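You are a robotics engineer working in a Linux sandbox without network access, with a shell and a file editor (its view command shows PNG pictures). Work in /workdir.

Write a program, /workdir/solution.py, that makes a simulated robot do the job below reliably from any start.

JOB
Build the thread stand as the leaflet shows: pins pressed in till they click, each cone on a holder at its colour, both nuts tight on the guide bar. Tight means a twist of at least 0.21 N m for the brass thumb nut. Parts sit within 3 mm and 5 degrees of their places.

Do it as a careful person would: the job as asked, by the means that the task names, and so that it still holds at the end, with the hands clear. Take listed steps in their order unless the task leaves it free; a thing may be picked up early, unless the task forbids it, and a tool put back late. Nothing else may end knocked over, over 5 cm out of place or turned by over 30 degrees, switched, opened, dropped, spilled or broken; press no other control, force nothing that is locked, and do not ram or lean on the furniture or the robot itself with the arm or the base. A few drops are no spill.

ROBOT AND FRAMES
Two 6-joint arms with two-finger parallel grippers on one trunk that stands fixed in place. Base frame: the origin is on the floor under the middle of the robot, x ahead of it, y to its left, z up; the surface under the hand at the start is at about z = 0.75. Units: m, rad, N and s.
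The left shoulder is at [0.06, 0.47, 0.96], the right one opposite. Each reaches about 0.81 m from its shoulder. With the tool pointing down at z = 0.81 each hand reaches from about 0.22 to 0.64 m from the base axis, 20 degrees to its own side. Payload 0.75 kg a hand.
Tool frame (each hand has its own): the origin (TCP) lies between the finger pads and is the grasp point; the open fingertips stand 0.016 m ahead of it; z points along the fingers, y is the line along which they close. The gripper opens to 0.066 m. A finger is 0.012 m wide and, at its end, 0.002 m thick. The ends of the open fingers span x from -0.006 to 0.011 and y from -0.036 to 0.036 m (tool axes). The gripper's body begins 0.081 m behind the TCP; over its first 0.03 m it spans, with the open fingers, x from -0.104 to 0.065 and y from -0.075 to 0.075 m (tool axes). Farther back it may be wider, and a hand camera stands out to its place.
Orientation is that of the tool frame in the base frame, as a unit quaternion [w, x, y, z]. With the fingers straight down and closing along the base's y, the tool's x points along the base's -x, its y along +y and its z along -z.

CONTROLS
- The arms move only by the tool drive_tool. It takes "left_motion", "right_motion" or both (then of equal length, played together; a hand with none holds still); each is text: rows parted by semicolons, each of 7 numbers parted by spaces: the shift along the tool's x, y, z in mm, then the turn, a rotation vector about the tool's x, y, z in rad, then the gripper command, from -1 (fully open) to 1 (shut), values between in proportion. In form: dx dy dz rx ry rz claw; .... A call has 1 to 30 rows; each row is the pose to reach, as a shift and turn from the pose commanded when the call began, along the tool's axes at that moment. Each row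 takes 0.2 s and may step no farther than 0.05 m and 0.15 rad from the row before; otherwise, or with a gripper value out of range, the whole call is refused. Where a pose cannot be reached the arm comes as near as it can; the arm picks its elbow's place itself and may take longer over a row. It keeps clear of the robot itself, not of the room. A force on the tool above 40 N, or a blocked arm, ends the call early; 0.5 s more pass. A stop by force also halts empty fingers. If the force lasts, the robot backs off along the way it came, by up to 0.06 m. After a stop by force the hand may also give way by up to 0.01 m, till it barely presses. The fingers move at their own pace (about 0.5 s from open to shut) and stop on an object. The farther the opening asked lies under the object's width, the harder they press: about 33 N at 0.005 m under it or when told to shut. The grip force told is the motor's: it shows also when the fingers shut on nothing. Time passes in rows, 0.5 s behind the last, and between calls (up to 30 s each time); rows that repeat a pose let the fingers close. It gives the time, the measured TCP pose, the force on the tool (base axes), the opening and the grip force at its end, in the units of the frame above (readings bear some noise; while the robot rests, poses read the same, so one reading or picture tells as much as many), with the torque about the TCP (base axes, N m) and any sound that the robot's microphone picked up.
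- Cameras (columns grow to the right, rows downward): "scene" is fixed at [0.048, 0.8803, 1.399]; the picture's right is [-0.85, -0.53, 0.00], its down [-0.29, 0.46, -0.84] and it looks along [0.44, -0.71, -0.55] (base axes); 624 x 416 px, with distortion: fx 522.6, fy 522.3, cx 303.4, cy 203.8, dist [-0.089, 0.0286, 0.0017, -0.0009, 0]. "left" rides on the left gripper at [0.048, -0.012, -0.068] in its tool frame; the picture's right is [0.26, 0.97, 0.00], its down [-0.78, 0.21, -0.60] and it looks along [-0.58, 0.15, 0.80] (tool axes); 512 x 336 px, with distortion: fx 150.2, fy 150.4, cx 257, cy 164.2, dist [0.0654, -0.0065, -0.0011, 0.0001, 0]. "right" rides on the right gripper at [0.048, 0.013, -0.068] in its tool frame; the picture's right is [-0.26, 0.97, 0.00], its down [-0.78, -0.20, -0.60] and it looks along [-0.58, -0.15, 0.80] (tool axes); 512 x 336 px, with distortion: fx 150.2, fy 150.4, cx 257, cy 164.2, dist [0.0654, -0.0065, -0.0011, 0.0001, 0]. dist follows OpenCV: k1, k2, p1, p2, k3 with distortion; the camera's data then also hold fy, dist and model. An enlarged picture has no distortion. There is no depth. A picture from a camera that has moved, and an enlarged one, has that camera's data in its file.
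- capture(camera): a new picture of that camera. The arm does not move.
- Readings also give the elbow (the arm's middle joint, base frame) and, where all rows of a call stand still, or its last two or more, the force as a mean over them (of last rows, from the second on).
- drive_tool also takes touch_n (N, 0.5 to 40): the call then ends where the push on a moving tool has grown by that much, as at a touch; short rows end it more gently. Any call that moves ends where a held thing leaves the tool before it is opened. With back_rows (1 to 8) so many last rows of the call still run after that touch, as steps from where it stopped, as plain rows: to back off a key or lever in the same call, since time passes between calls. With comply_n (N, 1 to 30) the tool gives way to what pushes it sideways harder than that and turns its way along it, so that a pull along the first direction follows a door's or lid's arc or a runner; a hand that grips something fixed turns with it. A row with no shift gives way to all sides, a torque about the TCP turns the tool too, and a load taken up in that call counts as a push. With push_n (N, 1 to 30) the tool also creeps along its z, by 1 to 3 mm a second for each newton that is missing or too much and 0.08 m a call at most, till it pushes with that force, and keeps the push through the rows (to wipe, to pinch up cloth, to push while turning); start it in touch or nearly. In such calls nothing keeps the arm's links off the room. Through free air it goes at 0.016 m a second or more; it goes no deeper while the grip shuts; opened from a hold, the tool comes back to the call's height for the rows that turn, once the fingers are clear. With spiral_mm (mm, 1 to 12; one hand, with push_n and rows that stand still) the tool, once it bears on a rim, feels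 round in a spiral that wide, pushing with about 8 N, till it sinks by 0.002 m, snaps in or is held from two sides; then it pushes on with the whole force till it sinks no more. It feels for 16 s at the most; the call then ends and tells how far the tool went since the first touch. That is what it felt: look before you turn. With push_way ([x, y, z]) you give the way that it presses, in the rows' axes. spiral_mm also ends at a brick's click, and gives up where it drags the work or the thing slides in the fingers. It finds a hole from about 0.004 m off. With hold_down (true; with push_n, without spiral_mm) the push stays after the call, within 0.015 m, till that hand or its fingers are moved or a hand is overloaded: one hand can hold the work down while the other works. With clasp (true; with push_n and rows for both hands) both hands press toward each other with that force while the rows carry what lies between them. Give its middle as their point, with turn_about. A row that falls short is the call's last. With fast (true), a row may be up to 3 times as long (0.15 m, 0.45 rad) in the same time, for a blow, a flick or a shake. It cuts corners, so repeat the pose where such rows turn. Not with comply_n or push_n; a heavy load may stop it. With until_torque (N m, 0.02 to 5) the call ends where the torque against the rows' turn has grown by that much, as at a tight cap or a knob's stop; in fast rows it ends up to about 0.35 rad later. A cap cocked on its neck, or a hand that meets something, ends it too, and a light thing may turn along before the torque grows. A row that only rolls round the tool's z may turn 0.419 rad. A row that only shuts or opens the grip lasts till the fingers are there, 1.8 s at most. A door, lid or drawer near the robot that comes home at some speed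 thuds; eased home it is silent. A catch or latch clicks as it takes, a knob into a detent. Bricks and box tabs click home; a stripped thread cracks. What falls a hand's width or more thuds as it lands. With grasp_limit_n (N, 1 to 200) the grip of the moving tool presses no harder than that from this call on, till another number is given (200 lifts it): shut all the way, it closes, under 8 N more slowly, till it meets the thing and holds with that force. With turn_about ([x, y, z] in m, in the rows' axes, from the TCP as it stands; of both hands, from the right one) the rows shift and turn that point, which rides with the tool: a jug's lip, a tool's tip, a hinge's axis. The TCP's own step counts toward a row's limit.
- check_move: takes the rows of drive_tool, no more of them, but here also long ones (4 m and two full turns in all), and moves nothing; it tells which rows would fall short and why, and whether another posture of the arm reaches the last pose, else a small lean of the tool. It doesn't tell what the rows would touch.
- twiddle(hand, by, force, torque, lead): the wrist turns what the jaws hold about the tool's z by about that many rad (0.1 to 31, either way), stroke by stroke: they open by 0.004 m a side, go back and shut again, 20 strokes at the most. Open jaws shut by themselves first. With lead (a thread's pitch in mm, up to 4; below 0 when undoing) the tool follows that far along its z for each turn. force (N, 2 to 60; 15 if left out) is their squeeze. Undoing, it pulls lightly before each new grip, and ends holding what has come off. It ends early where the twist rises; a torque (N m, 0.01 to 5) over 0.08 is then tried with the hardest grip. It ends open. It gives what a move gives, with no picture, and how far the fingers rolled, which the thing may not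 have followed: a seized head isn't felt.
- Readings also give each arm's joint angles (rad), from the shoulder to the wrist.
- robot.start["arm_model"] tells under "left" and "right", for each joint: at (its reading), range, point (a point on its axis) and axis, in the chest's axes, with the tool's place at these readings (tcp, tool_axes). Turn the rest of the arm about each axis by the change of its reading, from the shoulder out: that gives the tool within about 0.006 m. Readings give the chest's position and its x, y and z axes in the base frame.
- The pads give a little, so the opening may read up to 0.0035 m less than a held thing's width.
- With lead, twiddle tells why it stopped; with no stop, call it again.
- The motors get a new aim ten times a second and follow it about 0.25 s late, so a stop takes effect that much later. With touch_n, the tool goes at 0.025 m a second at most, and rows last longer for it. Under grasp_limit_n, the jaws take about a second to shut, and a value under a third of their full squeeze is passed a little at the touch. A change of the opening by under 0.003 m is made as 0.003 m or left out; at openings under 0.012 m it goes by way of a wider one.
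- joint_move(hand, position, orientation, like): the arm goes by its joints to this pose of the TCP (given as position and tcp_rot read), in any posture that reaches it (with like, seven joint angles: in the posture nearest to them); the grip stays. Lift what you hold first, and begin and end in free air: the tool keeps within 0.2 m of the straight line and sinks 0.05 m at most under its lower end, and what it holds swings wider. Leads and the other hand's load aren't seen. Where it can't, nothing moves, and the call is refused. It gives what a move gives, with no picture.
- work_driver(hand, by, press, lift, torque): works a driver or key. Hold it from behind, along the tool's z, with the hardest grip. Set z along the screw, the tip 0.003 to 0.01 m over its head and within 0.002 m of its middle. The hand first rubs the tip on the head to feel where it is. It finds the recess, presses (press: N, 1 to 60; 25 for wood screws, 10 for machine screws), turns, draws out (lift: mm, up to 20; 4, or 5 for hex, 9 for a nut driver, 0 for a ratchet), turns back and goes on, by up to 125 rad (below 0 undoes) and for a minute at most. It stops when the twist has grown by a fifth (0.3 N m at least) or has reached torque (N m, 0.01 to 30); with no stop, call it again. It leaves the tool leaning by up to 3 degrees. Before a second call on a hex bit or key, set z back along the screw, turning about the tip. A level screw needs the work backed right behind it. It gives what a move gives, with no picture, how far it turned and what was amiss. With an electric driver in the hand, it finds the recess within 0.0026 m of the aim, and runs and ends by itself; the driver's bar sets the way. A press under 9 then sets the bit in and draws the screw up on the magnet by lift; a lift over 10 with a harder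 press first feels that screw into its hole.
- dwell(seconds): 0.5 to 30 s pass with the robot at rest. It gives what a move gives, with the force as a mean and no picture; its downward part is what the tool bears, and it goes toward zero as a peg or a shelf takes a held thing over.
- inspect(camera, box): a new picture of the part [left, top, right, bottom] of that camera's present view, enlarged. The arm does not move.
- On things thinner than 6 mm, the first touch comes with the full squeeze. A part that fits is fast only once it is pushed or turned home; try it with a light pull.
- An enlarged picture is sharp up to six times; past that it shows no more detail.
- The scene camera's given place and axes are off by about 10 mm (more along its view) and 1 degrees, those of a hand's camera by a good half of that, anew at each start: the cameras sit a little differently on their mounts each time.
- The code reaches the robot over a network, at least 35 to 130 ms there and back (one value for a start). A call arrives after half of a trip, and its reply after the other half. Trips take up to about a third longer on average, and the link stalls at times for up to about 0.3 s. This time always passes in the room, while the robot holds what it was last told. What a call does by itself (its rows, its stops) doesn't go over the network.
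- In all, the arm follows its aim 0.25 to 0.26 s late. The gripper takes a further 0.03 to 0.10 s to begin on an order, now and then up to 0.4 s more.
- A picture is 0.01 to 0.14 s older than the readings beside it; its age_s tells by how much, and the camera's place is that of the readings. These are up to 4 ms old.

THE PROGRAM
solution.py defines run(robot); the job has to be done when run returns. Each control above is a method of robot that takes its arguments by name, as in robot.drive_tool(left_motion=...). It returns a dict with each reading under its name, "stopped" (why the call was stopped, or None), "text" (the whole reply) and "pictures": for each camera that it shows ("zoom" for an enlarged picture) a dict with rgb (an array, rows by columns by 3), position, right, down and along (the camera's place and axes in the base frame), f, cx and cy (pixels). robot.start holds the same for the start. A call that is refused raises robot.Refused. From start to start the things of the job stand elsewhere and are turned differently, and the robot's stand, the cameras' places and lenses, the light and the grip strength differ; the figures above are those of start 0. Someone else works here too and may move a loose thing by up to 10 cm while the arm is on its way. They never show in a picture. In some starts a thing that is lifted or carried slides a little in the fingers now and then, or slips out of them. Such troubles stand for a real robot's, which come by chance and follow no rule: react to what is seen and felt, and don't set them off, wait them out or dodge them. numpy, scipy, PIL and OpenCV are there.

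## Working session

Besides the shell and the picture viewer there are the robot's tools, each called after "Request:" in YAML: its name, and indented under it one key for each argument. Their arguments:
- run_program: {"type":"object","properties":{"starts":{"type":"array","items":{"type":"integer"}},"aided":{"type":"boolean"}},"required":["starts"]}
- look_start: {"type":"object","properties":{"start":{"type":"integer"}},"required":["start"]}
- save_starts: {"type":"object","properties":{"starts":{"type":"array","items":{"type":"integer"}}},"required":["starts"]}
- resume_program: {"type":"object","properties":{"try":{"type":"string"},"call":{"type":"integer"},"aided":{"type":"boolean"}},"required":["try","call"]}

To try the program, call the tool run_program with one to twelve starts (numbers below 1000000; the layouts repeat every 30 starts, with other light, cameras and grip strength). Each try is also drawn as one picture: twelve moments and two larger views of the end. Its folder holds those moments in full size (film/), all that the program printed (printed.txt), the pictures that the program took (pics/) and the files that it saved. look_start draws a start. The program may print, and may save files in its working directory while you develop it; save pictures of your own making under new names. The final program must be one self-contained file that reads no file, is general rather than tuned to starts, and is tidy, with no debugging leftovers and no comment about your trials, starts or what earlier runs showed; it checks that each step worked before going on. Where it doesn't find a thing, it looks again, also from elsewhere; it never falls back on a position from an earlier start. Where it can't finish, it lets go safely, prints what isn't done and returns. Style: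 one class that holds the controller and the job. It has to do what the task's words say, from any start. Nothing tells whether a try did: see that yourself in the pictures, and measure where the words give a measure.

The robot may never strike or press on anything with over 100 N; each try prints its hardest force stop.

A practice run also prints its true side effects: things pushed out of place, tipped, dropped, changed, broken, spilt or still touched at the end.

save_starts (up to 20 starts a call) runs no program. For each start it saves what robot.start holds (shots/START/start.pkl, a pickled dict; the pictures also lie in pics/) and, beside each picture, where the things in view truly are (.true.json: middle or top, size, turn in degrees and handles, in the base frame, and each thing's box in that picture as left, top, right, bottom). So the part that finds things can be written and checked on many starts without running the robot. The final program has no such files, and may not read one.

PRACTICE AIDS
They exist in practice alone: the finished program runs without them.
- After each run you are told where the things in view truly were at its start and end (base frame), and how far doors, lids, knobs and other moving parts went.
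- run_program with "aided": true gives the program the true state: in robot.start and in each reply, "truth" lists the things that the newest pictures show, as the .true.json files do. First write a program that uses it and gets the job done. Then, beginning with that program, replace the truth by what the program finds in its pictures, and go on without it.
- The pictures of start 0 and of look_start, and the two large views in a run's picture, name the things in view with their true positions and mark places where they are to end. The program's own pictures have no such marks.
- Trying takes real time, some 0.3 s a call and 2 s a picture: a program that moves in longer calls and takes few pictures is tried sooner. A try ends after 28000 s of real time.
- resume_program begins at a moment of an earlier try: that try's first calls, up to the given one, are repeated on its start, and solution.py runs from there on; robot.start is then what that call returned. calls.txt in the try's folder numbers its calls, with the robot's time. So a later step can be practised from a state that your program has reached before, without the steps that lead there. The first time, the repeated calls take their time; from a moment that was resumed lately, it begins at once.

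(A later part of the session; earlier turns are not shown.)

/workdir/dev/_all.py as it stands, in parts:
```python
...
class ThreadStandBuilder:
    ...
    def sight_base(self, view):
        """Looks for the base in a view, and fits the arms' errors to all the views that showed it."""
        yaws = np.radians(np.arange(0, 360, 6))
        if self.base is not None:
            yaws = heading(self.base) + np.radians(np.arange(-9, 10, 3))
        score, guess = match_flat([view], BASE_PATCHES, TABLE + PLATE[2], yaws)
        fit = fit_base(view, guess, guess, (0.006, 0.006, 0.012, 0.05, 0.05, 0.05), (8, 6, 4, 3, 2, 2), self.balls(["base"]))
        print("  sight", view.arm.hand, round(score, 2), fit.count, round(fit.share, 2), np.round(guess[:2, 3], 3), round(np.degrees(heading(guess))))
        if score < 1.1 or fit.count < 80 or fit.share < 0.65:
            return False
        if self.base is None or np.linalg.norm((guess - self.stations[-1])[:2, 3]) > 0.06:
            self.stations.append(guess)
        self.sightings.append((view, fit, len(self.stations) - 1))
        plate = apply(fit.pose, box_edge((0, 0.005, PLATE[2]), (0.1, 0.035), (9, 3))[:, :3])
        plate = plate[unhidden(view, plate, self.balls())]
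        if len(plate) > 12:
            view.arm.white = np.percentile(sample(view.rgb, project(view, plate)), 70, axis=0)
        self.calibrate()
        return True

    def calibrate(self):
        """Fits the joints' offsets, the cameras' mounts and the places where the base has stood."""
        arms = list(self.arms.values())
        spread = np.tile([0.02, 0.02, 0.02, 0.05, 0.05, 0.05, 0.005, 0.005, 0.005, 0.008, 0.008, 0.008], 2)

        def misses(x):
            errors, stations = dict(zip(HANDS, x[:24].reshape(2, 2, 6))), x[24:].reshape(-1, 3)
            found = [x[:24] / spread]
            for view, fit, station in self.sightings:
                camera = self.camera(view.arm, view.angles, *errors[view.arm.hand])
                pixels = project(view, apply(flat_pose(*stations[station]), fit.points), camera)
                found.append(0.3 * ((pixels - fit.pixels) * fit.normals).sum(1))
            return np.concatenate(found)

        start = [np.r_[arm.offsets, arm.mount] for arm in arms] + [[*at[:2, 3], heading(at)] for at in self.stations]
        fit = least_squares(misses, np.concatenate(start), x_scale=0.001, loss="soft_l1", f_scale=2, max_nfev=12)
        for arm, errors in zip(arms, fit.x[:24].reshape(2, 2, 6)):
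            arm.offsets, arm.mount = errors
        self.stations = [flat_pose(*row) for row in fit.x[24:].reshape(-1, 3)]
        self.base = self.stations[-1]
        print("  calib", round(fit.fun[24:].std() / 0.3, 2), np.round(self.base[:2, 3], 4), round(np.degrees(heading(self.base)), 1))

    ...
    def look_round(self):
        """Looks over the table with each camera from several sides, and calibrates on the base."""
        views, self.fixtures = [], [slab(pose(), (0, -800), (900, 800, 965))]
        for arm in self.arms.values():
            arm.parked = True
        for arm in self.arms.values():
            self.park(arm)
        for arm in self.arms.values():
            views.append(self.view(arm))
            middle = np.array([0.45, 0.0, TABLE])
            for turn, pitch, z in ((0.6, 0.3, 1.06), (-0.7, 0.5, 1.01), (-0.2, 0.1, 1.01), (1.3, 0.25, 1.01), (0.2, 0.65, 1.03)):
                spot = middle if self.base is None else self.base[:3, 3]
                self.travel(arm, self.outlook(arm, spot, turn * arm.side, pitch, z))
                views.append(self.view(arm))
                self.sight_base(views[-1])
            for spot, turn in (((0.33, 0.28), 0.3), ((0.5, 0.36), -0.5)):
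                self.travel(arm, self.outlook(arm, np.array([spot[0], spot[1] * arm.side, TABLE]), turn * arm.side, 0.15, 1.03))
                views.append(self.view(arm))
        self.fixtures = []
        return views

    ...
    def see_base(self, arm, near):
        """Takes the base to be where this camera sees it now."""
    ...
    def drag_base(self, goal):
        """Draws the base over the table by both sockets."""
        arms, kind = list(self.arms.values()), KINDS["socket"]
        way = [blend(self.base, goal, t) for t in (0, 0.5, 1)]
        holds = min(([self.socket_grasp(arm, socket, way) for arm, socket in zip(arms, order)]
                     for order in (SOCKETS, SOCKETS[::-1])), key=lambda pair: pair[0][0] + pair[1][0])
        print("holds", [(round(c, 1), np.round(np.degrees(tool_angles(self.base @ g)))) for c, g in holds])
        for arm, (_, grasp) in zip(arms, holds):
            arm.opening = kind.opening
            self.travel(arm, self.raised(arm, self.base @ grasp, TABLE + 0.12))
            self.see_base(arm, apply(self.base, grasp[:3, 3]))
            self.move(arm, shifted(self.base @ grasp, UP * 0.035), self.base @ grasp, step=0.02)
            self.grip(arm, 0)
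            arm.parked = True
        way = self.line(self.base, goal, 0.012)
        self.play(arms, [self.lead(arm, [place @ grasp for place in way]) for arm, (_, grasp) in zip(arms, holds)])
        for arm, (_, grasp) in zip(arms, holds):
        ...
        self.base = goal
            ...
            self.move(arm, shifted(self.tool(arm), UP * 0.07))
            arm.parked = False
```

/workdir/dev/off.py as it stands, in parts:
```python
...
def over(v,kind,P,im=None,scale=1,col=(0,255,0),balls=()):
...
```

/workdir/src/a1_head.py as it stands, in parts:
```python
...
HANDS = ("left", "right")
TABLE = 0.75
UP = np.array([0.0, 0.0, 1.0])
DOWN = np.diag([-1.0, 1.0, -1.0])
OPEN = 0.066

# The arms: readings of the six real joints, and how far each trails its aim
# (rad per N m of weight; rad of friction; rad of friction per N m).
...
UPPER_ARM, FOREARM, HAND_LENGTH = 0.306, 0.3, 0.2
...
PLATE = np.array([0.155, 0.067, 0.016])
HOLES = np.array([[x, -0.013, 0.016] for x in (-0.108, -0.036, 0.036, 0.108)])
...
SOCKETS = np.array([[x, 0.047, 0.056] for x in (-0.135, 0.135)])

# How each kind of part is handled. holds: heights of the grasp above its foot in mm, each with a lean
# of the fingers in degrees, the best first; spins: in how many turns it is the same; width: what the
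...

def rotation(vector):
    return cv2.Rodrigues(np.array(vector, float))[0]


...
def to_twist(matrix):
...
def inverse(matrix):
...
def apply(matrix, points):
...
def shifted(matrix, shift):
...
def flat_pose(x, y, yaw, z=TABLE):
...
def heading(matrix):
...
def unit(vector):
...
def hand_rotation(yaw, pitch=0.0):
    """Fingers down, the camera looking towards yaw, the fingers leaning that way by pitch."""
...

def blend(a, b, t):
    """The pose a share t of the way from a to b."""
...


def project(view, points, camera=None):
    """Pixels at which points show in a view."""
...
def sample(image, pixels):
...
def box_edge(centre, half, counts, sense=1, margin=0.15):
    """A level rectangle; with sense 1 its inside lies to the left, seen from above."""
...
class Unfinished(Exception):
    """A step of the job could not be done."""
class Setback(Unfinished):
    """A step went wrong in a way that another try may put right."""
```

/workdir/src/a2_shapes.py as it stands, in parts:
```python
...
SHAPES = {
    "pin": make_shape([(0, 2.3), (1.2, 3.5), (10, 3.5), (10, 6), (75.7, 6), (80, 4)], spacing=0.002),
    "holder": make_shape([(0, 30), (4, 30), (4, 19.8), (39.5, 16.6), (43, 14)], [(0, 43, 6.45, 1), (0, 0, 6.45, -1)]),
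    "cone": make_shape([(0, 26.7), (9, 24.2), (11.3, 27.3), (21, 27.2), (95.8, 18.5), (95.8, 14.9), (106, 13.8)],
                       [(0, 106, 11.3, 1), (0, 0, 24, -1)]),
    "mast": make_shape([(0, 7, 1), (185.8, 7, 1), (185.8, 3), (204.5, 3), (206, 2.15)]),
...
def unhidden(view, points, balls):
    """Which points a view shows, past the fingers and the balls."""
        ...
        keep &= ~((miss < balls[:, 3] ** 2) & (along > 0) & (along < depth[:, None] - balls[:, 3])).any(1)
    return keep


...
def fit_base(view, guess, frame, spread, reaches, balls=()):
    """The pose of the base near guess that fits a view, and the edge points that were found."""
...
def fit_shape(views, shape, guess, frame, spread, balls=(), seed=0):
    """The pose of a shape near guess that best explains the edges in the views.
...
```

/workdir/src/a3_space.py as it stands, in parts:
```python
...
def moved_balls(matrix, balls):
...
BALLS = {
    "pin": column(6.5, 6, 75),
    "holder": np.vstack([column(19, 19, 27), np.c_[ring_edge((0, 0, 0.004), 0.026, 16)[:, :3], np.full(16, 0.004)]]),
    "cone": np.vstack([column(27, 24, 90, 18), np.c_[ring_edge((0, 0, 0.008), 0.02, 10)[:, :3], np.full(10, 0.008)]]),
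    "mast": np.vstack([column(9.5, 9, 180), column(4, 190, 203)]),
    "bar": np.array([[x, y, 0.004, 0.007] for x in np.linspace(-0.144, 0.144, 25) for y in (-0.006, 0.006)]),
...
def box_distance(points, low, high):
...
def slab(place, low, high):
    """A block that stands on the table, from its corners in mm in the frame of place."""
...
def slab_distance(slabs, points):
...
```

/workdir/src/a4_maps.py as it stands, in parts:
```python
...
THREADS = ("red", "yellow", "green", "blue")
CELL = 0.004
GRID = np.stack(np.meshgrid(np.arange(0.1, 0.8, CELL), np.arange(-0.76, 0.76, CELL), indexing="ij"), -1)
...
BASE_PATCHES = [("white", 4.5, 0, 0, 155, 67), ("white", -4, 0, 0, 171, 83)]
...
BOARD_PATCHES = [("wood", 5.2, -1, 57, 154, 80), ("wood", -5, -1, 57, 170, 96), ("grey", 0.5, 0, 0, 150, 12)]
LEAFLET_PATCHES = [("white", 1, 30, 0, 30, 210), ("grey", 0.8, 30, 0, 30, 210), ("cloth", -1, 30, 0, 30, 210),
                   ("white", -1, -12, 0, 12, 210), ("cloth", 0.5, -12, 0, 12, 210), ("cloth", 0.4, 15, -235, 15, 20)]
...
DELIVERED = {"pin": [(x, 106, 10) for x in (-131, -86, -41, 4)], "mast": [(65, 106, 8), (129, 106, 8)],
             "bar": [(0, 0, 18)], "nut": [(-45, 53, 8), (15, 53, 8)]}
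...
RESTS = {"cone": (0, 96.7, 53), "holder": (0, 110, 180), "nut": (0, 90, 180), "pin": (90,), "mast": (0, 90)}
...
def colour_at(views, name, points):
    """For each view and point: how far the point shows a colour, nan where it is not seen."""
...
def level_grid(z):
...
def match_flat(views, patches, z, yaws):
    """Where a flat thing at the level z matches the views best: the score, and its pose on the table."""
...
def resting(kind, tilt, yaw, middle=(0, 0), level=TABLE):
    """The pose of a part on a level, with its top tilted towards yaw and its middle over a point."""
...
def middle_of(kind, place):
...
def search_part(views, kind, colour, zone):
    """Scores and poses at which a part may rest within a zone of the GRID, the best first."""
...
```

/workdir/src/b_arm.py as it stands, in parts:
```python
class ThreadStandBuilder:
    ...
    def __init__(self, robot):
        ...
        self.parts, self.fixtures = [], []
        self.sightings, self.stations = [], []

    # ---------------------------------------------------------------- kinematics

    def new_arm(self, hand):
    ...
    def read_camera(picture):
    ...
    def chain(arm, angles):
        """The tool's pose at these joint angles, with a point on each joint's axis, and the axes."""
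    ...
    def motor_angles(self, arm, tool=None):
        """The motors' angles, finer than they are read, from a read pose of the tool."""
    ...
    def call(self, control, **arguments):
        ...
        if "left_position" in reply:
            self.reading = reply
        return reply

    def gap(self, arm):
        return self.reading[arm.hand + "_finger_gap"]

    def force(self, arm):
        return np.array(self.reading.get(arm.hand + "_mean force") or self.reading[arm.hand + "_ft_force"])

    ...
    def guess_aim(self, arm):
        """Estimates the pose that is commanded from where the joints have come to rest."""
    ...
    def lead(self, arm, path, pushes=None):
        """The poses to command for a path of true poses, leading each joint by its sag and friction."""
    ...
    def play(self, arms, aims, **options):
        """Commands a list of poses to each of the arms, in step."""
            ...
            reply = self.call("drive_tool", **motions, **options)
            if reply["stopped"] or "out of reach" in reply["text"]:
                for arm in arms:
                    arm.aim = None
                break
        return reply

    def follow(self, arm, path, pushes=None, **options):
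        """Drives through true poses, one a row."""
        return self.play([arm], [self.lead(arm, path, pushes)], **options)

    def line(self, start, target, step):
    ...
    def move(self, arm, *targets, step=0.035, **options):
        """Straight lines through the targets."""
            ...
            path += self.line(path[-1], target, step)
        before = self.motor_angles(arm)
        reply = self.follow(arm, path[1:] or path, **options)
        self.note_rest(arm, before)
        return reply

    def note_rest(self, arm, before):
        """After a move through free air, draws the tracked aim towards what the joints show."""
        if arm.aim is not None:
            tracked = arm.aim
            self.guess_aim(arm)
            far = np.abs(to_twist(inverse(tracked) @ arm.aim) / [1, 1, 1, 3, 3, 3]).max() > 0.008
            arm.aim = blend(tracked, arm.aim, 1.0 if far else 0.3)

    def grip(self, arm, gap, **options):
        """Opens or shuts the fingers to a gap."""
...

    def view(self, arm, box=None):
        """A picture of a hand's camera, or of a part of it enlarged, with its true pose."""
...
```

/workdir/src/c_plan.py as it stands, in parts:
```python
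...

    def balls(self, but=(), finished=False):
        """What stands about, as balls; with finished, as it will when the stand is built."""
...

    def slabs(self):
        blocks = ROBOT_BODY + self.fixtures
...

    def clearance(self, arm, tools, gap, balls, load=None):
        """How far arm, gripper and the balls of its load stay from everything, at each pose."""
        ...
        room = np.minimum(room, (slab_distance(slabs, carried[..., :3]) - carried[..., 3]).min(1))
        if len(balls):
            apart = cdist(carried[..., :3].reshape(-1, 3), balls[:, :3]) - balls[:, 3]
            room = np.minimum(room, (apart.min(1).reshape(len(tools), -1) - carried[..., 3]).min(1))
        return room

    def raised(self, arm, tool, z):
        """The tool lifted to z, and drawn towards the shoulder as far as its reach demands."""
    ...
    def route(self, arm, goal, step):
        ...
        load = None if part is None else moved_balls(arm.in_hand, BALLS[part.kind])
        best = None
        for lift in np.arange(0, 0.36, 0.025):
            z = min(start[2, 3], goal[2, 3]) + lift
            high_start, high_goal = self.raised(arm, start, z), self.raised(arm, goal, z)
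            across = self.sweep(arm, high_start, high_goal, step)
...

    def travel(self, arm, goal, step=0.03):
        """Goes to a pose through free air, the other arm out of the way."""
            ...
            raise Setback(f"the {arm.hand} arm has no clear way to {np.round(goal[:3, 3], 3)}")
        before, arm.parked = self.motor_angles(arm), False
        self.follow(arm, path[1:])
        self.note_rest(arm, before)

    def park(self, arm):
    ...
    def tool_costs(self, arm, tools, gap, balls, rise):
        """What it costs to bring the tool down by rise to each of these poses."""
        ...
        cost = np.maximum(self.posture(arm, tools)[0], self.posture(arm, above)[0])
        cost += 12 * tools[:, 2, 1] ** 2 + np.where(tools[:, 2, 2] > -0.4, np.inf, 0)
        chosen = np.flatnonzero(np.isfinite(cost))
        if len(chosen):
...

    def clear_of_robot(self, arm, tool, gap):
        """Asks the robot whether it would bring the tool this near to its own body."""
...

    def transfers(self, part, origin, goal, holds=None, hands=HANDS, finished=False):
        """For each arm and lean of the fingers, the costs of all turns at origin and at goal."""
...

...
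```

```bash
cd /workdir && mkdir -p old && cp -r src old/src_a && python3 - <<'E'
p='/workdir/src/a1_head.py'; t=open(p).read()
a=t.index("# How each kind of part is handled."); b=t.index("def rotation(vector)")
t=t[:a]+'''# Where the foot of each part is to end, in the base's frame and in the leaflet's order.
SEATS = {"pin": HOLES - UP * 0.010, "holder": HOLES, "cone": HOLES + UP * 0.004, "mast": SOCKETS - UP * 0.04,
         "bar": SOCKETS.mean(0, keepdims=True) + UP * 0.146, "nut": SOCKETS + UP * 0.154}

# Ways to hold each kind of part, the best first: the height above its foot in mm, and the lean of the
# fingers from its axis in degrees. SHIFTS are further holds that only serve to turn a part over.
HOLDS = {"pin": [(64, 20), (64, 10), (64, 30), (60, 38), (55, 46), (50, 55)],
         "holder": [(34, lean) for lean in (5, -5, 15, 25, 35, 45)],
         "cone": [(84, lean) for lean in (5, -5, 15, 25, 35, 45)],
         "mast": [(137, 15), (138, 5), (132, 23), (124, 30)],
         "bar": [(12, lean, roll) for lean in (0, 10, 20, 30, 40) for roll in (0, -12, 12)],
         "nut": [(21, lean) for lean in (0, 10, 20, 30, 40)],
         "socket": [(-9, lean) for lean in (10, 0, 20, 30, 40, 48)]}
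SHIFTS = {"cone": [(72, lean * way) for lean in (45, 55, 65, 80, 97, 115, 130) for way in (1, -1)]}

# spins: in how many turns a part is the same; width: what the fingers hold; opening: their gap round it;
# rise: the lift that frees it; depth: how far it slides into its seat; sure: the share of its edges
# that a picture of it shows at least.
KINDS = {name: SimpleNamespace(**dict(zip("spins width opening rise depth sure".split(), row))) for name, *row in (
    ("pin", 24, 0.012, 0.032, 0.04, 0.010, 0.45),
    ("holder", 24, 0.033, 0.056, 0.03, 0.070, 0.62),
    ("cone", 24, 0.044, 0.064, 0.03, 0.066, 0.55),
    ("mast", 4, 0.014, 0.036, 0.055, 0.040, 0.42),
    ("bar", 2, 0.024, 0.038, 0.03, 0.020, 0.55),
    ("nut", 24, 0.027, 0.046, 0.03, 0.012, 0.6),
    ("socket", 4, 0.028, 0.054, 0.04, 0.0, 0.0))}


'''+t[b:]
t=t.replace('''def blend(a, b, t):''','''def flattened(matrix):
    return flat_pose(*matrix[:2, 3], heading(matrix))


def tilt_of(matrix):
    return np.arccos(np.clip(matrix[2, 2], -1, 1))


def blend(a, b, t):''')
open(p,'w').write(t)

p='/workdir/src/a3_space.py'; t=open(p).read()
t+='''

def grasp_poses(kind):
    """The tool's poses on a part, by hold and by turn about its axis, and what each hold costs."""
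    holds = np.array([(*hold, 0)[:3] for hold in HOLDS[kind] + SHIFTS.get(kind, [])], float)
    spins = np.arange(KINDS[kind].spins) * 2 * np.pi / KINDS[kind].spins
    poses = [[pose(hand_rotation(spin, np.radians(lean)) @ rotation([np.radians(roll), 0, 0]), UP * height / 1000)
              for spin in spins] for height, lean, roll in holds]
    return np.array(poses), np.minimum(np.abs(holds[:, 1] - holds[0, 1]) / 26, 1.7) ** 2


GRASPS = {kind: grasp_poses(kind) for kind in KINDS}


def in_the_way(eyes, points, balls):
    """Which of the lines from eyes to points a ball stands in."""
    sight, depth = unit(points - eyes), np.linalg.norm(points - eyes, axis=-1)
    towards = balls[:, :3] - eyes[..., None, :]
    along = (sight[..., None, :] * towards).sum(-1)
    miss = (towards ** 2).sum(-1) - along ** 2
    return ((miss < balls[:, 3] ** 2) & (along > 0) & (along < depth[..., None] - balls[:, 3])).any(-1)
'''
open(p,'w').write(t)

p='/workdir/src/a2_shapes.py'; t=open(p).read()
a=t.index("    if len(balls):\n        sight, depth"); b=t.index("    return keep\n")
t=t[:a]+"    if len(balls):\n        keep &= ~in_the_way(eye, points, balls)\n"+t[b:]
open(p,'w').write(t)

p='/workdir/src/b_arm.py'; t=open(p).read()
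t=t.replace('''        self.sightings, self.stations = [], []
''','''        self.sightings, self.stations = [], []
        self.free = self.zone = None
        self.clicks = 0
''')
t=t.replace('''            self.reading = reply
        return reply
''','''            self.reading = reply
            self.clicks += "snap" in reply["text"]
        return reply
''')
t=t.replace('''            if reply["stopped"] or "out of reach" in reply["text"]:
                for arm in arms:
                    arm.aim = None
                break
        return reply
''','''            if reply["stopped"] or "out of reach" in reply["text"]:
                for arm in arms:
                    arm.aim = None
                raise Setback(f"a move was cut short: {reply['stopped'] or 'out of reach'}")
            for arm in arms:
                if arm.held is not None and not self.grips(arm, arm.held.kind):
                    raise Setback(f"the {arm.held.kind} has slipped from the fingers")
''')
t=t.replace('''    def force(self, arm):''','''    def grips(self, arm, kind):
        return 0.55 * KINDS[kind].width < self.gap(arm) < KINDS[kind].width + 0.011

    def force(self, arm):''')
t=t.replace("        return self.play([arm], [self.lead(arm, path, pushes)], **options)","        self.play([arm], [self.lead(arm, path, pushes)], **options)")
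t=t.replace('''        before = self.motor_angles(arm)
        reply = self.follow(arm, path[1:] or path, **options)
        self.note_rest(arm, before)
        return reply

    def note_rest(self, arm, before):''','''        self.follow(arm, path[1:] or path, **options)
        self.note_rest(arm)

    def note_rest(self, arm):''')
t=t.replace('''        if arm.aim is not None:
            tracked = arm.aim
            self.guess_aim(arm)
            far = np.abs(to_twist(inverse(tracked) @ arm.aim) / [1, 1, 1, 3, 3, 3]).max() > 0.008
            arm.aim = blend(tracked, arm.aim, 1.0 if far else 0.3)
''','''        tracked = arm.aim
        self.guess_aim(arm)
        far = np.abs(to_twist(inverse(tracked) @ arm.aim) / [1, 1, 1, 3, 3, 3]).max() > 0.008
        arm.aim = blend(tracked, arm.aim, 1.0 if far else 0.3)
''')
a=t.index("    def view(self, arm, box=None):")
t=t[:a]+'''    def view_of(self, arm, picture, angles, gap):
        """A picture of a hand's camera with its lens and its true pose."""
        return SimpleNamespace(
            picture=picture, rgb=picture["rgb"].astype(np.float32), f=picture["f"], fy=picture.get("fy", picture["f"]),
            cx=picture["cx"], cy=picture["cy"], dist=np.array(picture.get("dist", np.zeros(5)), float),
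            angles=angles, pose=self.camera(arm, angles), tool=self.chain(arm, angles + arm.offsets)[0],
            gap=gap, arm=arm, white=arm.white)

    def lens(self, arm):
        """A hand's camera as it stands now, without taking a picture."""
        return self.view_of(arm, self.robot.start["pictures"][arm.hand], self.motor_angles(arm), self.gap(arm))

    def view(self, arm, box=None):
        """Takes a picture, or an enlarged one of a box in it."""
        if box is None:
            picture = self.robot.capture(camera=arm.hand)["pictures"][arm.hand]
        else:
            picture = self.robot.inspect(camera=arm.hand, box=[int(v) for v in box])["pictures"]["zoom"]
        angles = self.motor_angles(arm, self.read_camera(picture) @ inverse(arm.nominal_mount))
        return self.view_of(arm, picture, angles, self.gap(arm))

    def zoom(self, arm, points, margin=0.006):
        """A picture enlarged as far as it can be to show the points."""
        lens = self.lens(arm)
        size = np.array(lens.rgb.shape[1::-1], float)
        border = lens.f * margin / np.linalg.norm(points - lens.pose[:3, 3], axis=1)[:, None]
        pixels = project(lens, points)
        low, high = np.clip((pixels - border).min(0), 0, size), np.clip((pixels + border).max(0), 0, size)
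        half = size / 2 * max(((high - low) / size).max(), 1 / 6)
        if half[0] > 0.45 * size[0]:
            return self.view(arm)
        middle = np.clip((low + high) / 2, half, size - half)
        return self.view(arm, np.r_[middle - half, middle + half])
'''
open(p,'w').write(t)

p='/workdir/src/c_plan.py'; t=open(p).read()
a=t.index("    def balls(self, but=()"); b=t.index("    def slabs(self)")
t=t[:a]+'''    def balls(self, but=()):
        """What stands about, as balls."""
        found = [moved_balls(self.base @ pose(place=socket * [1, 1, 0]), BALLS["socket"])
                 for socket in SOCKETS if self.base is not None and "base" not in but]
        for part in self.parts:
            if not any(part is other for other in but) and part.pose is not None and not self.is_held(part):
                found.append(moved_balls(part.pose, BALLS[part.kind]))
        return np.vstack([np.zeros((0, 4)), *found])

    def is_held(self, part):
        return any(arm.held is part for arm in self.arms.values())

'''+t[b:]
t=t.replace('''        best = None
        for lift in np.arange(0, 0.36, 0.025):
            z = min(start[2, 3], goal[2, 3]) + lift
''','''        best, lowest = None, min(start[2, 3], goal[2, 3])
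        if np.linalg.norm((goal - start)[:2, 3]) > 0.06:
            lowest = max(lowest, SAFE_HEIGHT + (0.016 if part is None else max(arm.in_hand[2, 3], 0.016)))
        for z in lowest + np.arange(0, 0.3, 0.025):
''')
t=t.replace('''        before, arm.parked = self.motor_angles(arm), False
        self.follow(arm, path[1:])
        self.note_rest(arm, before)
''','''        arm.parked = False
        self.follow(arm, path[1:])
        self.note_rest(arm)
''')
t=t.replace('''        cost += 12 * tools[:, 2, 1] ** 2 + np.where(tools[:, 2, 2] > -0.4, np.inf, 0)
''','''        barred = (tools[:, 2, 2] > -0.4) | (np.abs(tools[:, 2, 1]) > 0.45) | (tools[:, 1, 3] * arm.side < -0.29)
        cost += 12 * tools[:, 2, 1] ** 2 + np.where(barred, np.inf, 0)
''')
a=t.index("    def transfers(self")
t=t[:a]+'''    def grasp_costs(self, part, stop):
        """What it costs to hold a part at a stop, by arm, hold and turn."""
        kind, (grasps, effort), balls = KINDS[part.kind], GRASPS[part.kind], self.balls([part])
        tools, costs = stop.pose @ grasps.reshape(-1, 4, 4), []
        for arm in self.arms.values():
            cost = self.tool_costs(arm, tools, kind.opening, balls, kind.rise if stop.seat is None else kind.depth + 0.02)
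            if stop.seat is not None and part.kind in ("pin", "mast"):
                mouth = apply(stop.pose, UP * (kind.depth + 0.003))
                cost += 4 * in_the_way((tools @ arm.nominal_mount)[:, :3, 3], mouth, self.balls([part, "base"]))
            costs.append(cost.reshape(grasps.shape[:2]) + effort[:, None] / 2)
        costs = np.array(costs)
        if stop.seat is not None:
            costs[:, len(HOLDS[part.kind]):] = np.inf
        return costs

    def table_room(self, but=()):
        """For each cell of the GRID, how far the bare table reaches round it."""
        cells, balls = level_grid(TABLE), self.balls(but)
        free = self.free.copy()
        if "base" not in but:
            free &= box_distance(apply(inverse(self.base), cells), -PLATE, PLATE) > 0
        for ball in balls:
            free &= np.linalg.norm(GRID - ball[:2], axis=2) > ball[3]
        return ndimage.distance_transform_edt(np.pad(free, 1))[1:-1, 1:-1] * CELL

    def seat_stop(self, kind, seat):
        return SimpleNamespace(pose=self.base @ pose(place=SEATS[kind][seat]), seat=seat)

    def way_stops(self, part, goal):
        """Where a part may be put down on its way, to be taken anew."""
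        if part.kind in ("pin", "mast"):
            taken = [goal.seat] + [other.seat for other in self.parts if other.kind == part.kind]
            return [self.seat_stop(part.kind, seat) for seat in range(len(SEATS[part.kind])) if seat not in taken]
        room, stops = self.table_room([part]), []
        room[(GRID[..., 0] < 0.25) | (GRID[..., 0] > 0.52) | (np.abs(GRID[..., 1]) > 0.6)] = 0
        for _ in range(12):
            spot = GRID.reshape(-1, 2)[room.argmax()]
            if room.max() > (0.16 if part.kind == "bar" else 0.04):
                stops.append(resting(part.kind, 0, heading(goal.pose), spot))
            if room.max() > 0.06 and tilt_of(part.pose) > 0.5 and len(stops) < 45:
                stops += [resting(part.kind, RESTS[part.kind][1], yaw, spot) for yaw in np.arange(8) * np.pi / 4]
            room[np.linalg.norm(GRID - spot, axis=2) < 0.07] = 0
        return [SimpleNamespace(pose=place, seat=None) for place in stops]

    def plan_leg(self, part, goal):
        """The first leg of the cheapest way of a part to its seat, or None."""
        stops = [SimpleNamespace(pose=part.pose, seat=None), goal]
        costs = [self.grasp_costs(part, stop) for stop in stops]
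        grasps, opening = GRASPS[part.kind][0], KINDS[part.kind].opening
        for _ in range(40):
            best = np.array(costs).min(3).reshape(len(stops), -1)
            legs = (best[:, None] + best).min(2) + 3
            if legs[0, 1] > 8 and len(stops) == 2 and self.way_stops(part, goal):
                stops += self.way_stops(part, goal)
                costs += [self.grasp_costs(part, stop) for stop in stops[2:]]
                continue
            onward = np.where(np.arange(len(stops)) == 1, 0, np.inf)
            for _ in range(3):
                onward[2:] = np.minimum(onward, (legs + onward).min(1))[2:]
            to = (legs[0] + onward).argmin()
            if np.isinf(legs[0, to] + onward[to]):
                break
            hand, hold = divmod((best[0] + best[to]).argmin(), len(grasps))
            arm, (take, put) = self.arms[HANDS[hand]], (costs[k][hand, hold].argmin() for k in (0, to))
            for k, spin in ((0, take), (to, put)):
                if not self.clear_of_robot(arm, stops[k].pose @ grasps[hold, spin], opening):
                    costs[k][hand, hold, spin] = np.inf
                    break
            else:
                return SimpleNamespace(cost=legs[0, to] + onward[to], arm=arm, grasp=grasps[hold, take], seat=stops[to].seat,
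                                       pose=stops[to].pose @ grasps[hold, put] @ inverse(grasps[hold, take]))
        return None
'''
open(p,'w').write(t)
p='/workdir/src/a1_head.py'; t=open(p).read()
t=t.replace("OPEN = 0.066\n","OPEN = 0.066\nSAFE_HEIGHT = 0.878\n")
open(p,'w').write(t)
E
cat > src/d0_survey.py <<'E'

    # ---------------------------------------------------------------- finding the base, and calibrating on it

    def set_base(self, place):
        """Takes the base, with all that sits on it, to be at a place."""
        for part in self.parts:
            if part.seat is not None:
                part.pose = place @ inverse(self.base) @ part.pose
        self.base = place

    def sight_base(self, view, moved=False):
        """Looks for the base in a view, and fits the arms' errors to all the views that showed it."""
        yaws = np.radians(np.arange(0, 360, 6))
        if self.base is not None and not moved:
            yaws = heading(self.base) + np.radians(np.arange(-9, 10, 3))
        score, guess = match_flat([view], BASE_PATCHES, TABLE + PLATE[2], yaws)
        balls = self.balls(["base"])
        fit = fit_base(view, guess, guess, (0.006, 0.006, 0.012, 0.05, 0.05, 0.05), (8, 6, 4, 3, 2, 2), balls)
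        if score < 1.0 or fit.count < 80 or fit.share < 0.65:
            return False
        if self.base is None or moved or np.linalg.norm((guess - self.stations[-1])[:2, 3]) > 0.06:
            self.stations.append(guess)
        self.sightings.append((view, fit, len(self.stations) - 1))
        plate = apply(fit.pose, box_edge((0, 0.005, PLATE[2]), (0.1, 0.035), (9, 3))[:, :3])
        plate = plate[unhidden(view, plate, balls)]
        if len(plate) > 18:
            view.arm.white = np.percentile(sample(view.rgb, project(view, plate)), 70, axis=0)
        self.calibrate()
        return True

    def calibrate(self):
        """Fits the joints' offsets, the cameras' mounts and the places where the base has stood."""
        arms = list(self.arms.values())
        spread = np.tile([0.02, 0.02, 0.02, 0.05, 0.05, 0.05, 0.005, 0.005, 0.005, 0.008, 0.008, 0.008], 2)

        def misses(x):
            errors, stations = dict(zip(HANDS, x[:24].reshape(2, 2, 6))), x[24:].reshape(-1, 3)
            found = [x[:24] / spread]
            for view, fit, station in self.sightings:
                camera = self.camera(view.arm, view.angles, *errors[view.arm.hand])
                pixels = project(view, apply(flat_pose(*stations[station]), fit.points), camera)
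                found.append(0.3 * ((pixels - fit.pixels) * fit.normals).sum(1))
            return np.concatenate(found)

        start = [np.r_[arm.offsets, arm.mount] for arm in arms] + [[*at[:2, 3], heading(at)] for at in self.stations]
        fit = least_squares(misses, np.concatenate(start), x_scale=0.001, loss="soft_l1", f_scale=2, max_nfev=12)
        for arm, errors in zip(arms, fit.x[:24].reshape(2, 2, 6)):
            arm.offsets, arm.mount = errors
        self.stations = [flat_pose(*row) for row in fit.x[24:].reshape(-1, 3)]
        self.set_base(self.stations[-1])

    def look_at(self, arm, spot, turn, pitch, z):
        """A view from the height z that shows a spot of the table clear of the fingers."""
        spot = np.array([*spot[:2], TABLE])
        towards = spot - arm.points[1]
        rot = hand_rotation(np.arctan2(towards[1], towards[0]) + turn * arm.side, pitch)
        sight, eye = rot @ [-0.15, 0, 1], rot @ arm.nominal_mount[:3, 3]
        tool = pose(rot, spot + sight * (z + eye[2] - spot[2]) / sight[2] - eye)
        wrist = apply(tool, (0, 0, -HAND_LENGTH)) - arm.points[1]
        reach, limit = np.linalg.norm(wrist[:2]), np.sqrt(0.56 ** 2 - wrist[2] ** 2)
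        tool = shifted(tool, unit(wrist * [1, 1, 0]) * (np.clip(reach, 0.2, limit) - reach))
        tool = shifted(tool, (max(0.26 - tool[0, 3], 0), 0, 0))
        while self.clearance(arm, tool[None], OPEN, self.balls())[0] < 0.025 and tool[2, 3] < 1.15:
            tool = self.raised(arm, tool, tool[2, 3] + 0.02)
        self.travel(arm, tool)
        return self.view(arm)

    def renewed(self, views):
        """The views with their poses and colours as now calibrated."""
        return [self.view_of(view.arm, view.picture, view.angles, view.gap) for view in views]

    def look_round(self):
        """Looks over the table with each camera from several sides, and calibrates on the base."""
        views, self.fixtures = [], [slab(pose(), (0, -800), (900, 800, 965))]
        outlooks = ((0.6, 0.3, 1.06), (-0.7, 0.5, 1.01), (-0.2, 0.1, 1.01), (1.3, 0.25, 1.01), (0.2, 0.65, 1.03),
                    (-1.2, 0.2, 1.03), (0.9, 0.55, 1.06), (0.0, 0.35, 1.1))
        for arm in self.arms.values():
            arm.parked = True
        for arm in self.arms.values():
            self.park(arm)
        for arm in self.arms.values():
            views.append(self.view(arm))
            seen = 0
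            for outlook in outlooks:
                if seen < 5:
                    views.append(self.look_at(arm, (0.45, 0) if self.base is None else self.base[:2, 3], *outlook))
                    seen += self.sight_base(views[-1])
            if seen < 3:
                raise Unfinished(f"the {arm.hand} camera does not show the base")
            for x, y, turn in ((0.33, 0.28, 0.3), (0.53, 0.38, -0.5)):
                views.append(self.look_at(arm, (x, y * arm.side), turn, 0.15, 1.02))
        self.fixtures = []
        return self.renewed(views)

    # ---------------------------------------------------------------- finding everything else

    def survey(self):
        """Finds the base, the bare table, the leaflet and all the parts."""
        views = self.look_round()
        cells = level_grid(TABLE)
        cloth = colour_at(views, "cloth", cells)
        self.free = (np.nan_to_num(cloth) > 0.7).sum(0) >= np.maximum(2, 0.35 * np.isfinite(cloth).sum(0))
        self.free = ndimage.binary_opening(self.free, iterations=2)
        self.free |= box_distance(apply(inverse(self.base), cells), -PLATE, PLATE) < 0.008
        hull = cv2.convexHull(np.argwhere(self.free)[:, ::-1].astype(np.int32))
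        self.zone = cv2.fillConvexPoly(np.zeros(self.free.shape, np.uint8), hull, 1) > 0

        score, leaflet = match_flat(views, LEAFLET_PATCHES, TABLE, np.radians(np.arange(-30, 31, 2)))
        if score > 1.2:
            self.fixtures.append(slab(leaflet @ pose(rotation([0, np.pi / 6, 0])), (0, -215), (60, 215, 300)))
            behind = apply(inverse(leaflet), cells)
            self.zone &= (behind[..., 0] < 0.02) | (np.abs(behind[..., 1]) > 0.22)

        _, board = match_flat(views, BOARD_PATCHES, TABLE + 0.008, np.radians(np.arange(0, 360, 6)))
        score, board = match_flat(views, BOARD_PATCHES, TABLE + 0.008, heading(board) + np.radians(np.arange(-4, 5)))
        if score < 0.8:
            raise Unfinished("the board with the pins is not to be seen")
        self.fixtures += [slab(board, (-155, -23), (153, 137, 8)), slab(board, (-150, 92), (22, 121, 20)),
                          slab(board, (45, 91), (150, 121, 43))]
        for kind, spots in DELIVERED.items():
            for spot in spots:
                self.add_part(kind, "yellow" if kind == "nut" else "grey", board @ pose(place=np.array(spot) / 1000))

        zone = self.zone & (slab_distance(self.slabs(), level_grid(TABLE + 0.007)) > 0)
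        for kind, colour, count in [("holder", "grey", 4)] + [("cone", colour, 1) for colour in THREADS]:
            found = self.find(views, kind, colour, zone, count)
            for place in found + [None] * (count - len(found)):
                self.add_part(kind, colour, place)
        self.find_lost()

    def add_part(self, kind, colour, place):
        self.parts.append(SimpleNamespace(kind=kind, colour=colour, pose=place, last_seen=None, seat=None, done=False))

    def find(self, views, kind, colour, zone, count=1):
        """The poses of up to count parts of a kind and colour that the views show in a zone."""
        tried, fits = [], []
        known = [middle_of(part.kind, part.pose) for part in self.parts if part.pose is not None]
        for score, place in search_part(views, kind, colour, zone):
            middle = middle_of(kind, place)
            if len(tried) == 4 + 4 * count:
                break
            if any(np.linalg.norm(middle - other) < 0.03 and axis @ place[:3, 2] > 0.75 for other, axis in tried):
                continue
            if any(np.linalg.norm(middle - other) < 0.02 for other in known):
                continue
            tried.append((middle, place[:3, 2]))
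            near = [view for view in views if unhidden(view, apply(place, BALLS[kind][:, :3]), ()).all()]
            near.sort(key=lambda view: np.linalg.norm(view.pose[:3, 3] - middle))
            tilt = 0.03 if abs(place[2, 2]) > 0.9 else 0.12
            fit = fit_shape(near[:2], SHAPES[kind], place, pose(place=middle), (0.006, 0.006, 0.004, tilt, tilt, tilt))
            if fit.share > KINDS[kind].sure:
                fits.append((fit.share + 0.3 * score, settled(kind, fit.pose)))
        found = []
        for _, place in sorted(fits, key=lambda fit: -fit[0]):
            if all(np.linalg.norm(middle_of(kind, place) - middle_of(kind, other)) > 0.04 for other in found):
                found.append(place)
        return found[:count]

    def lose(self, part, near=None):
        part.last_seen = middle_of(part.kind, part.pose) if near is None else near
        part.pose, part.seat, part.done = None, None, False

    def find_lost(self):
        """Looks for each part whose place is not known, first round where it was, then over the whole table."""
        for part in self.parts:
            if part.pose is not None:
                continue
            spots = [(0.35, 0.3), (0.52, 0.5), (0.55, 0.2), (0.3, 0.52), (0.35, 0.0), (0.52, -0.1), (0.35, -0.35)]
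            rounds = [(spot, self.zone) for spot in spots]
            if part.last_seen is not None:
                spot = part.last_seen[:2]
                rounds[:0] = [(spot, self.zone & (np.linalg.norm(GRID - spot, axis=2) < far)) for far in (0.14, 0.25)]
            for k, (spot, zone) in enumerate(rounds):
                arm = self.arms[HANDS[int(spot[1] < 0)]]
                self.grip(arm, OPEN)
                views = [self.look_at(arm, spot, turn, 0.15, 0.96 + 0.03 * (k % 2)) for turn in (-0.7 + 0.3 * k % 1, 0.6)]
                found = self.find(views, part.kind, part.colour, zone)
                if found:
                    part.pose = found[0]
                    break
            else:
                raise Unfinished(f"a {part.kind} is not to be found")

    def review(self, view):
        """Makes sure that the loose holders and cones that a view should show are still there."""
        for part in self.parts:
            if part.kind in ("holder", "cone") and part.seat is None and part.pose is not None and not self.is_held(part):
                spine = apply(part.pose, UP * SHAPES[part.kind].height * np.linspace(0.15, 0.75, 5)[:, None])
                if unhidden(view, spine, self.balls([part])).all() and np.linalg.norm(spine[2] - view.pose[:3, 3]) < 0.4:
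                    if sum(colour_at([view], colour, spine).mean() for colour in (part.colour, "white")) < 0.3:
                        self.lose(part)
                        raise Setback(f"a {part.kind} has been moved")
E
cat >> src/a4_maps.py <<'E'


def settled(kind, place):
    """A fitted pose without the turns that the part's shape or its rest on a level leaves no room for."""
    axis = place[:3, 2]
    if tilt_of(place) < 0.05:
        return flat_pose(*place[:2, 3], heading(place) if KINDS[kind].spins < 24 else 0, place[2, 3])
    if KINDS[kind].spins < 24:
        return place
    return pose(rotation(UP * np.arctan2(axis[1], axis[0])) @ rotation([0, tilt_of(place), 0]), place[:3, 3])
E
cat > src/e_base.py <<'E'

    # ---------------------------------------------------------------- moving the base within easy reach

    def strain(self, places):
        """How hard the arms have to stretch to build on the base at each of some places (x, y, yaw)."""
        holes, sockets = spots_on(places, HOLES), spots_on(places, SOCKETS)

        def reaching(spots, easy, width):
            near = (np.maximum(0.255 - spots[..., 0], 0) / 0.02) ** 2
            return [near + (np.maximum(np.linalg.norm(spots - arm.points[1, :2], axis=-1) - easy, 0) / width) ** 2
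                    for arm in self.arms.values()]

        total = reaching(sockets.mean(1), 0.53, 0.035)[1]
        for spots, easy, width in ((holes, 0.58, 0.04), (sockets, 0.57, 0.03)):
            left, right = reaching(spots, easy, width)
            total += np.minimum(right, 3 + (left + right).min(1, keepdims=True) + left).sum(1)
        left, right = reaching(holes, 0.57, 0.04)
        total += 2 * np.minimum(left, 1.5 + right).sum(1)
        left, right = reaching(sockets, 0.49, 0.02)
        return total + np.minimum(right, 1 + left).sum(1)

    def best_station(self):
        """The best place for the base that it can be drawn to over the bare table."""
        here, room = np.array([*self.base[:2, 3], heading(self.base)]), self.table_room(["base"])
        outline = box_edge((0, 0, 0), PLATE, (12, 6), margin=0)[:, :3]

        def least_room(places):
            cells = (spots_on(places, outline) - GRID[0, 0]) / CELL
            return ndimage.map_coordinates(room, np.moveaxis(cells, -1, 0), order=1).min(1) - CELL / 2

        places = np.array([here, *product(np.arange(0.26, 0.47, 0.01), np.arange(-0.16, 0.22, 0.01),
                                          here[2] + np.radians(np.arange(-90, 91, 7.5)))])
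        cost = self.strain(places) + 1.5 * (places - here)[:, 2] ** 2 + 3 * np.linalg.norm((places - here)[:, :2], axis=1)
        cost[1:] += 1 + (np.maximum(0.022 - least_room(places[1:]), 0) / 0.008) ** 2
        cost[1:][spots_on(places[1:], outline)[..., 0].min(1) < 0.19] = np.inf
        for t in np.linspace(0.1, 1, 10):
            cost[1:][least_room(here + t * (places[1:] - here)) < min(0.004 + 0.01 * t, 0.008)] = np.inf
        for k in np.argsort(cost)[:300:4]:
            holds = None if k == 0 else self.socket_holds(flat_pose(*places[k]))
            if k == 0 or holds is not None:
                return flat_pose(*places[k]), holds
        return self.base, None

    def socket_holds(self, goal):
        """For each arm a hold on a socket that serves all the way of the base to goal, or None."""
        grasps, effort = GRASPS["socket"]
        balls, kind, options = self.balls(["base"]), KINDS["socket"], []
        for arm, socket in product(self.arms.values(), SOCKETS):
            holds = pose(place=socket) @ grasps.reshape(-1, 4, 4)
            way = np.array([blend(self.base, goal, t) @ holds for t in np.linspace(0, 1, 5)])
            cost = self.tool_costs(arm, way.reshape(-1, 4, 4), kind.opening, balls, kind.rise).reshape(5, -1).max(0)
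            cost += np.repeat(effort, kind.spins)
            options.append((cost.min(), holds[cost.argmin()]))
        pair = min(options[::3], options[1:3], key=lambda pair: pair[0][0] + pair[1][0])
        return [hold for _, hold in pair] if pair[0][0] + pair[1][0] < 16 else None

    def drag_base(self, goal, holds):
        """Draws the base over the table by both sockets."""
        arms, kind = list(self.arms.values()), KINDS["socket"]
        for arm, hold in zip(arms, holds):
            arm.opening = kind.opening
            self.travel(arm, self.raised(arm, self.base @ hold, TABLE + 0.14))
            self.review(self.see_base(arm, apply(self.base, hold[:3, 3])))
            self.move(arm, shifted(self.base @ hold, UP * 0.04), self.base @ hold, step=0.02)
            self.grip(arm, 0)
            arm.parked = True
            if not self.grips(arm, "socket"):
                raise Setback("the fingers have missed a socket of the base")
        way = self.line(flattened(self.base), goal, 0.012)
        self.play(arms, [self.lead(arm, [place @ hold for place in way]) for arm, hold in zip(arms, holds)])
        self.set_base(goal)
        for arm in arms:
            self.let_go(arm, kind.opening, 0.08)
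            arm.parked = False

    def find_base(self):
        """Finds the base anew with both cameras."""
        moved = True
        for arm in reversed(self.arms.values()):
            seen = 0
            for outlook in ((0.3, 0.25, 0.94), (-0.7, 0.45, 0.92), (1.2, 0.2, 1.0), (-0.2, 0.1, 1.04), (0.6, 0.5, 1.08)):
                if seen < 2 and self.sight_base(self.look_at(arm, self.base[:2, 3], *outlook), moved):
                    seen, moved = seen + 1, False
        if moved:
            raise Unfinished("the base is not to be found")

    def place_base(self):
        """Brings the base to where both arms can build on it."""
        for _ in range(3):
            goal, holds = self.best_station()
            if holds is None:
                return
            try:
                self.drag_base(goal, holds)
            except Setback:
                self.recover()
            self.find_base()
E
cat >> src/a3_space.py <<'E'


def spots_on(places, points):
    """Where points of the base lie on the table, for each of its places (x, y, yaw)."""
    spots = (places[:, :1] + 1j * places[:, 1:2]) + np.exp(1j * places[:, 2:]) * (points[:, 0] + 1j * points[:, 1])
    return np.stack([spots.real, spots.imag], -1)
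E
```

```text
(no output)
```

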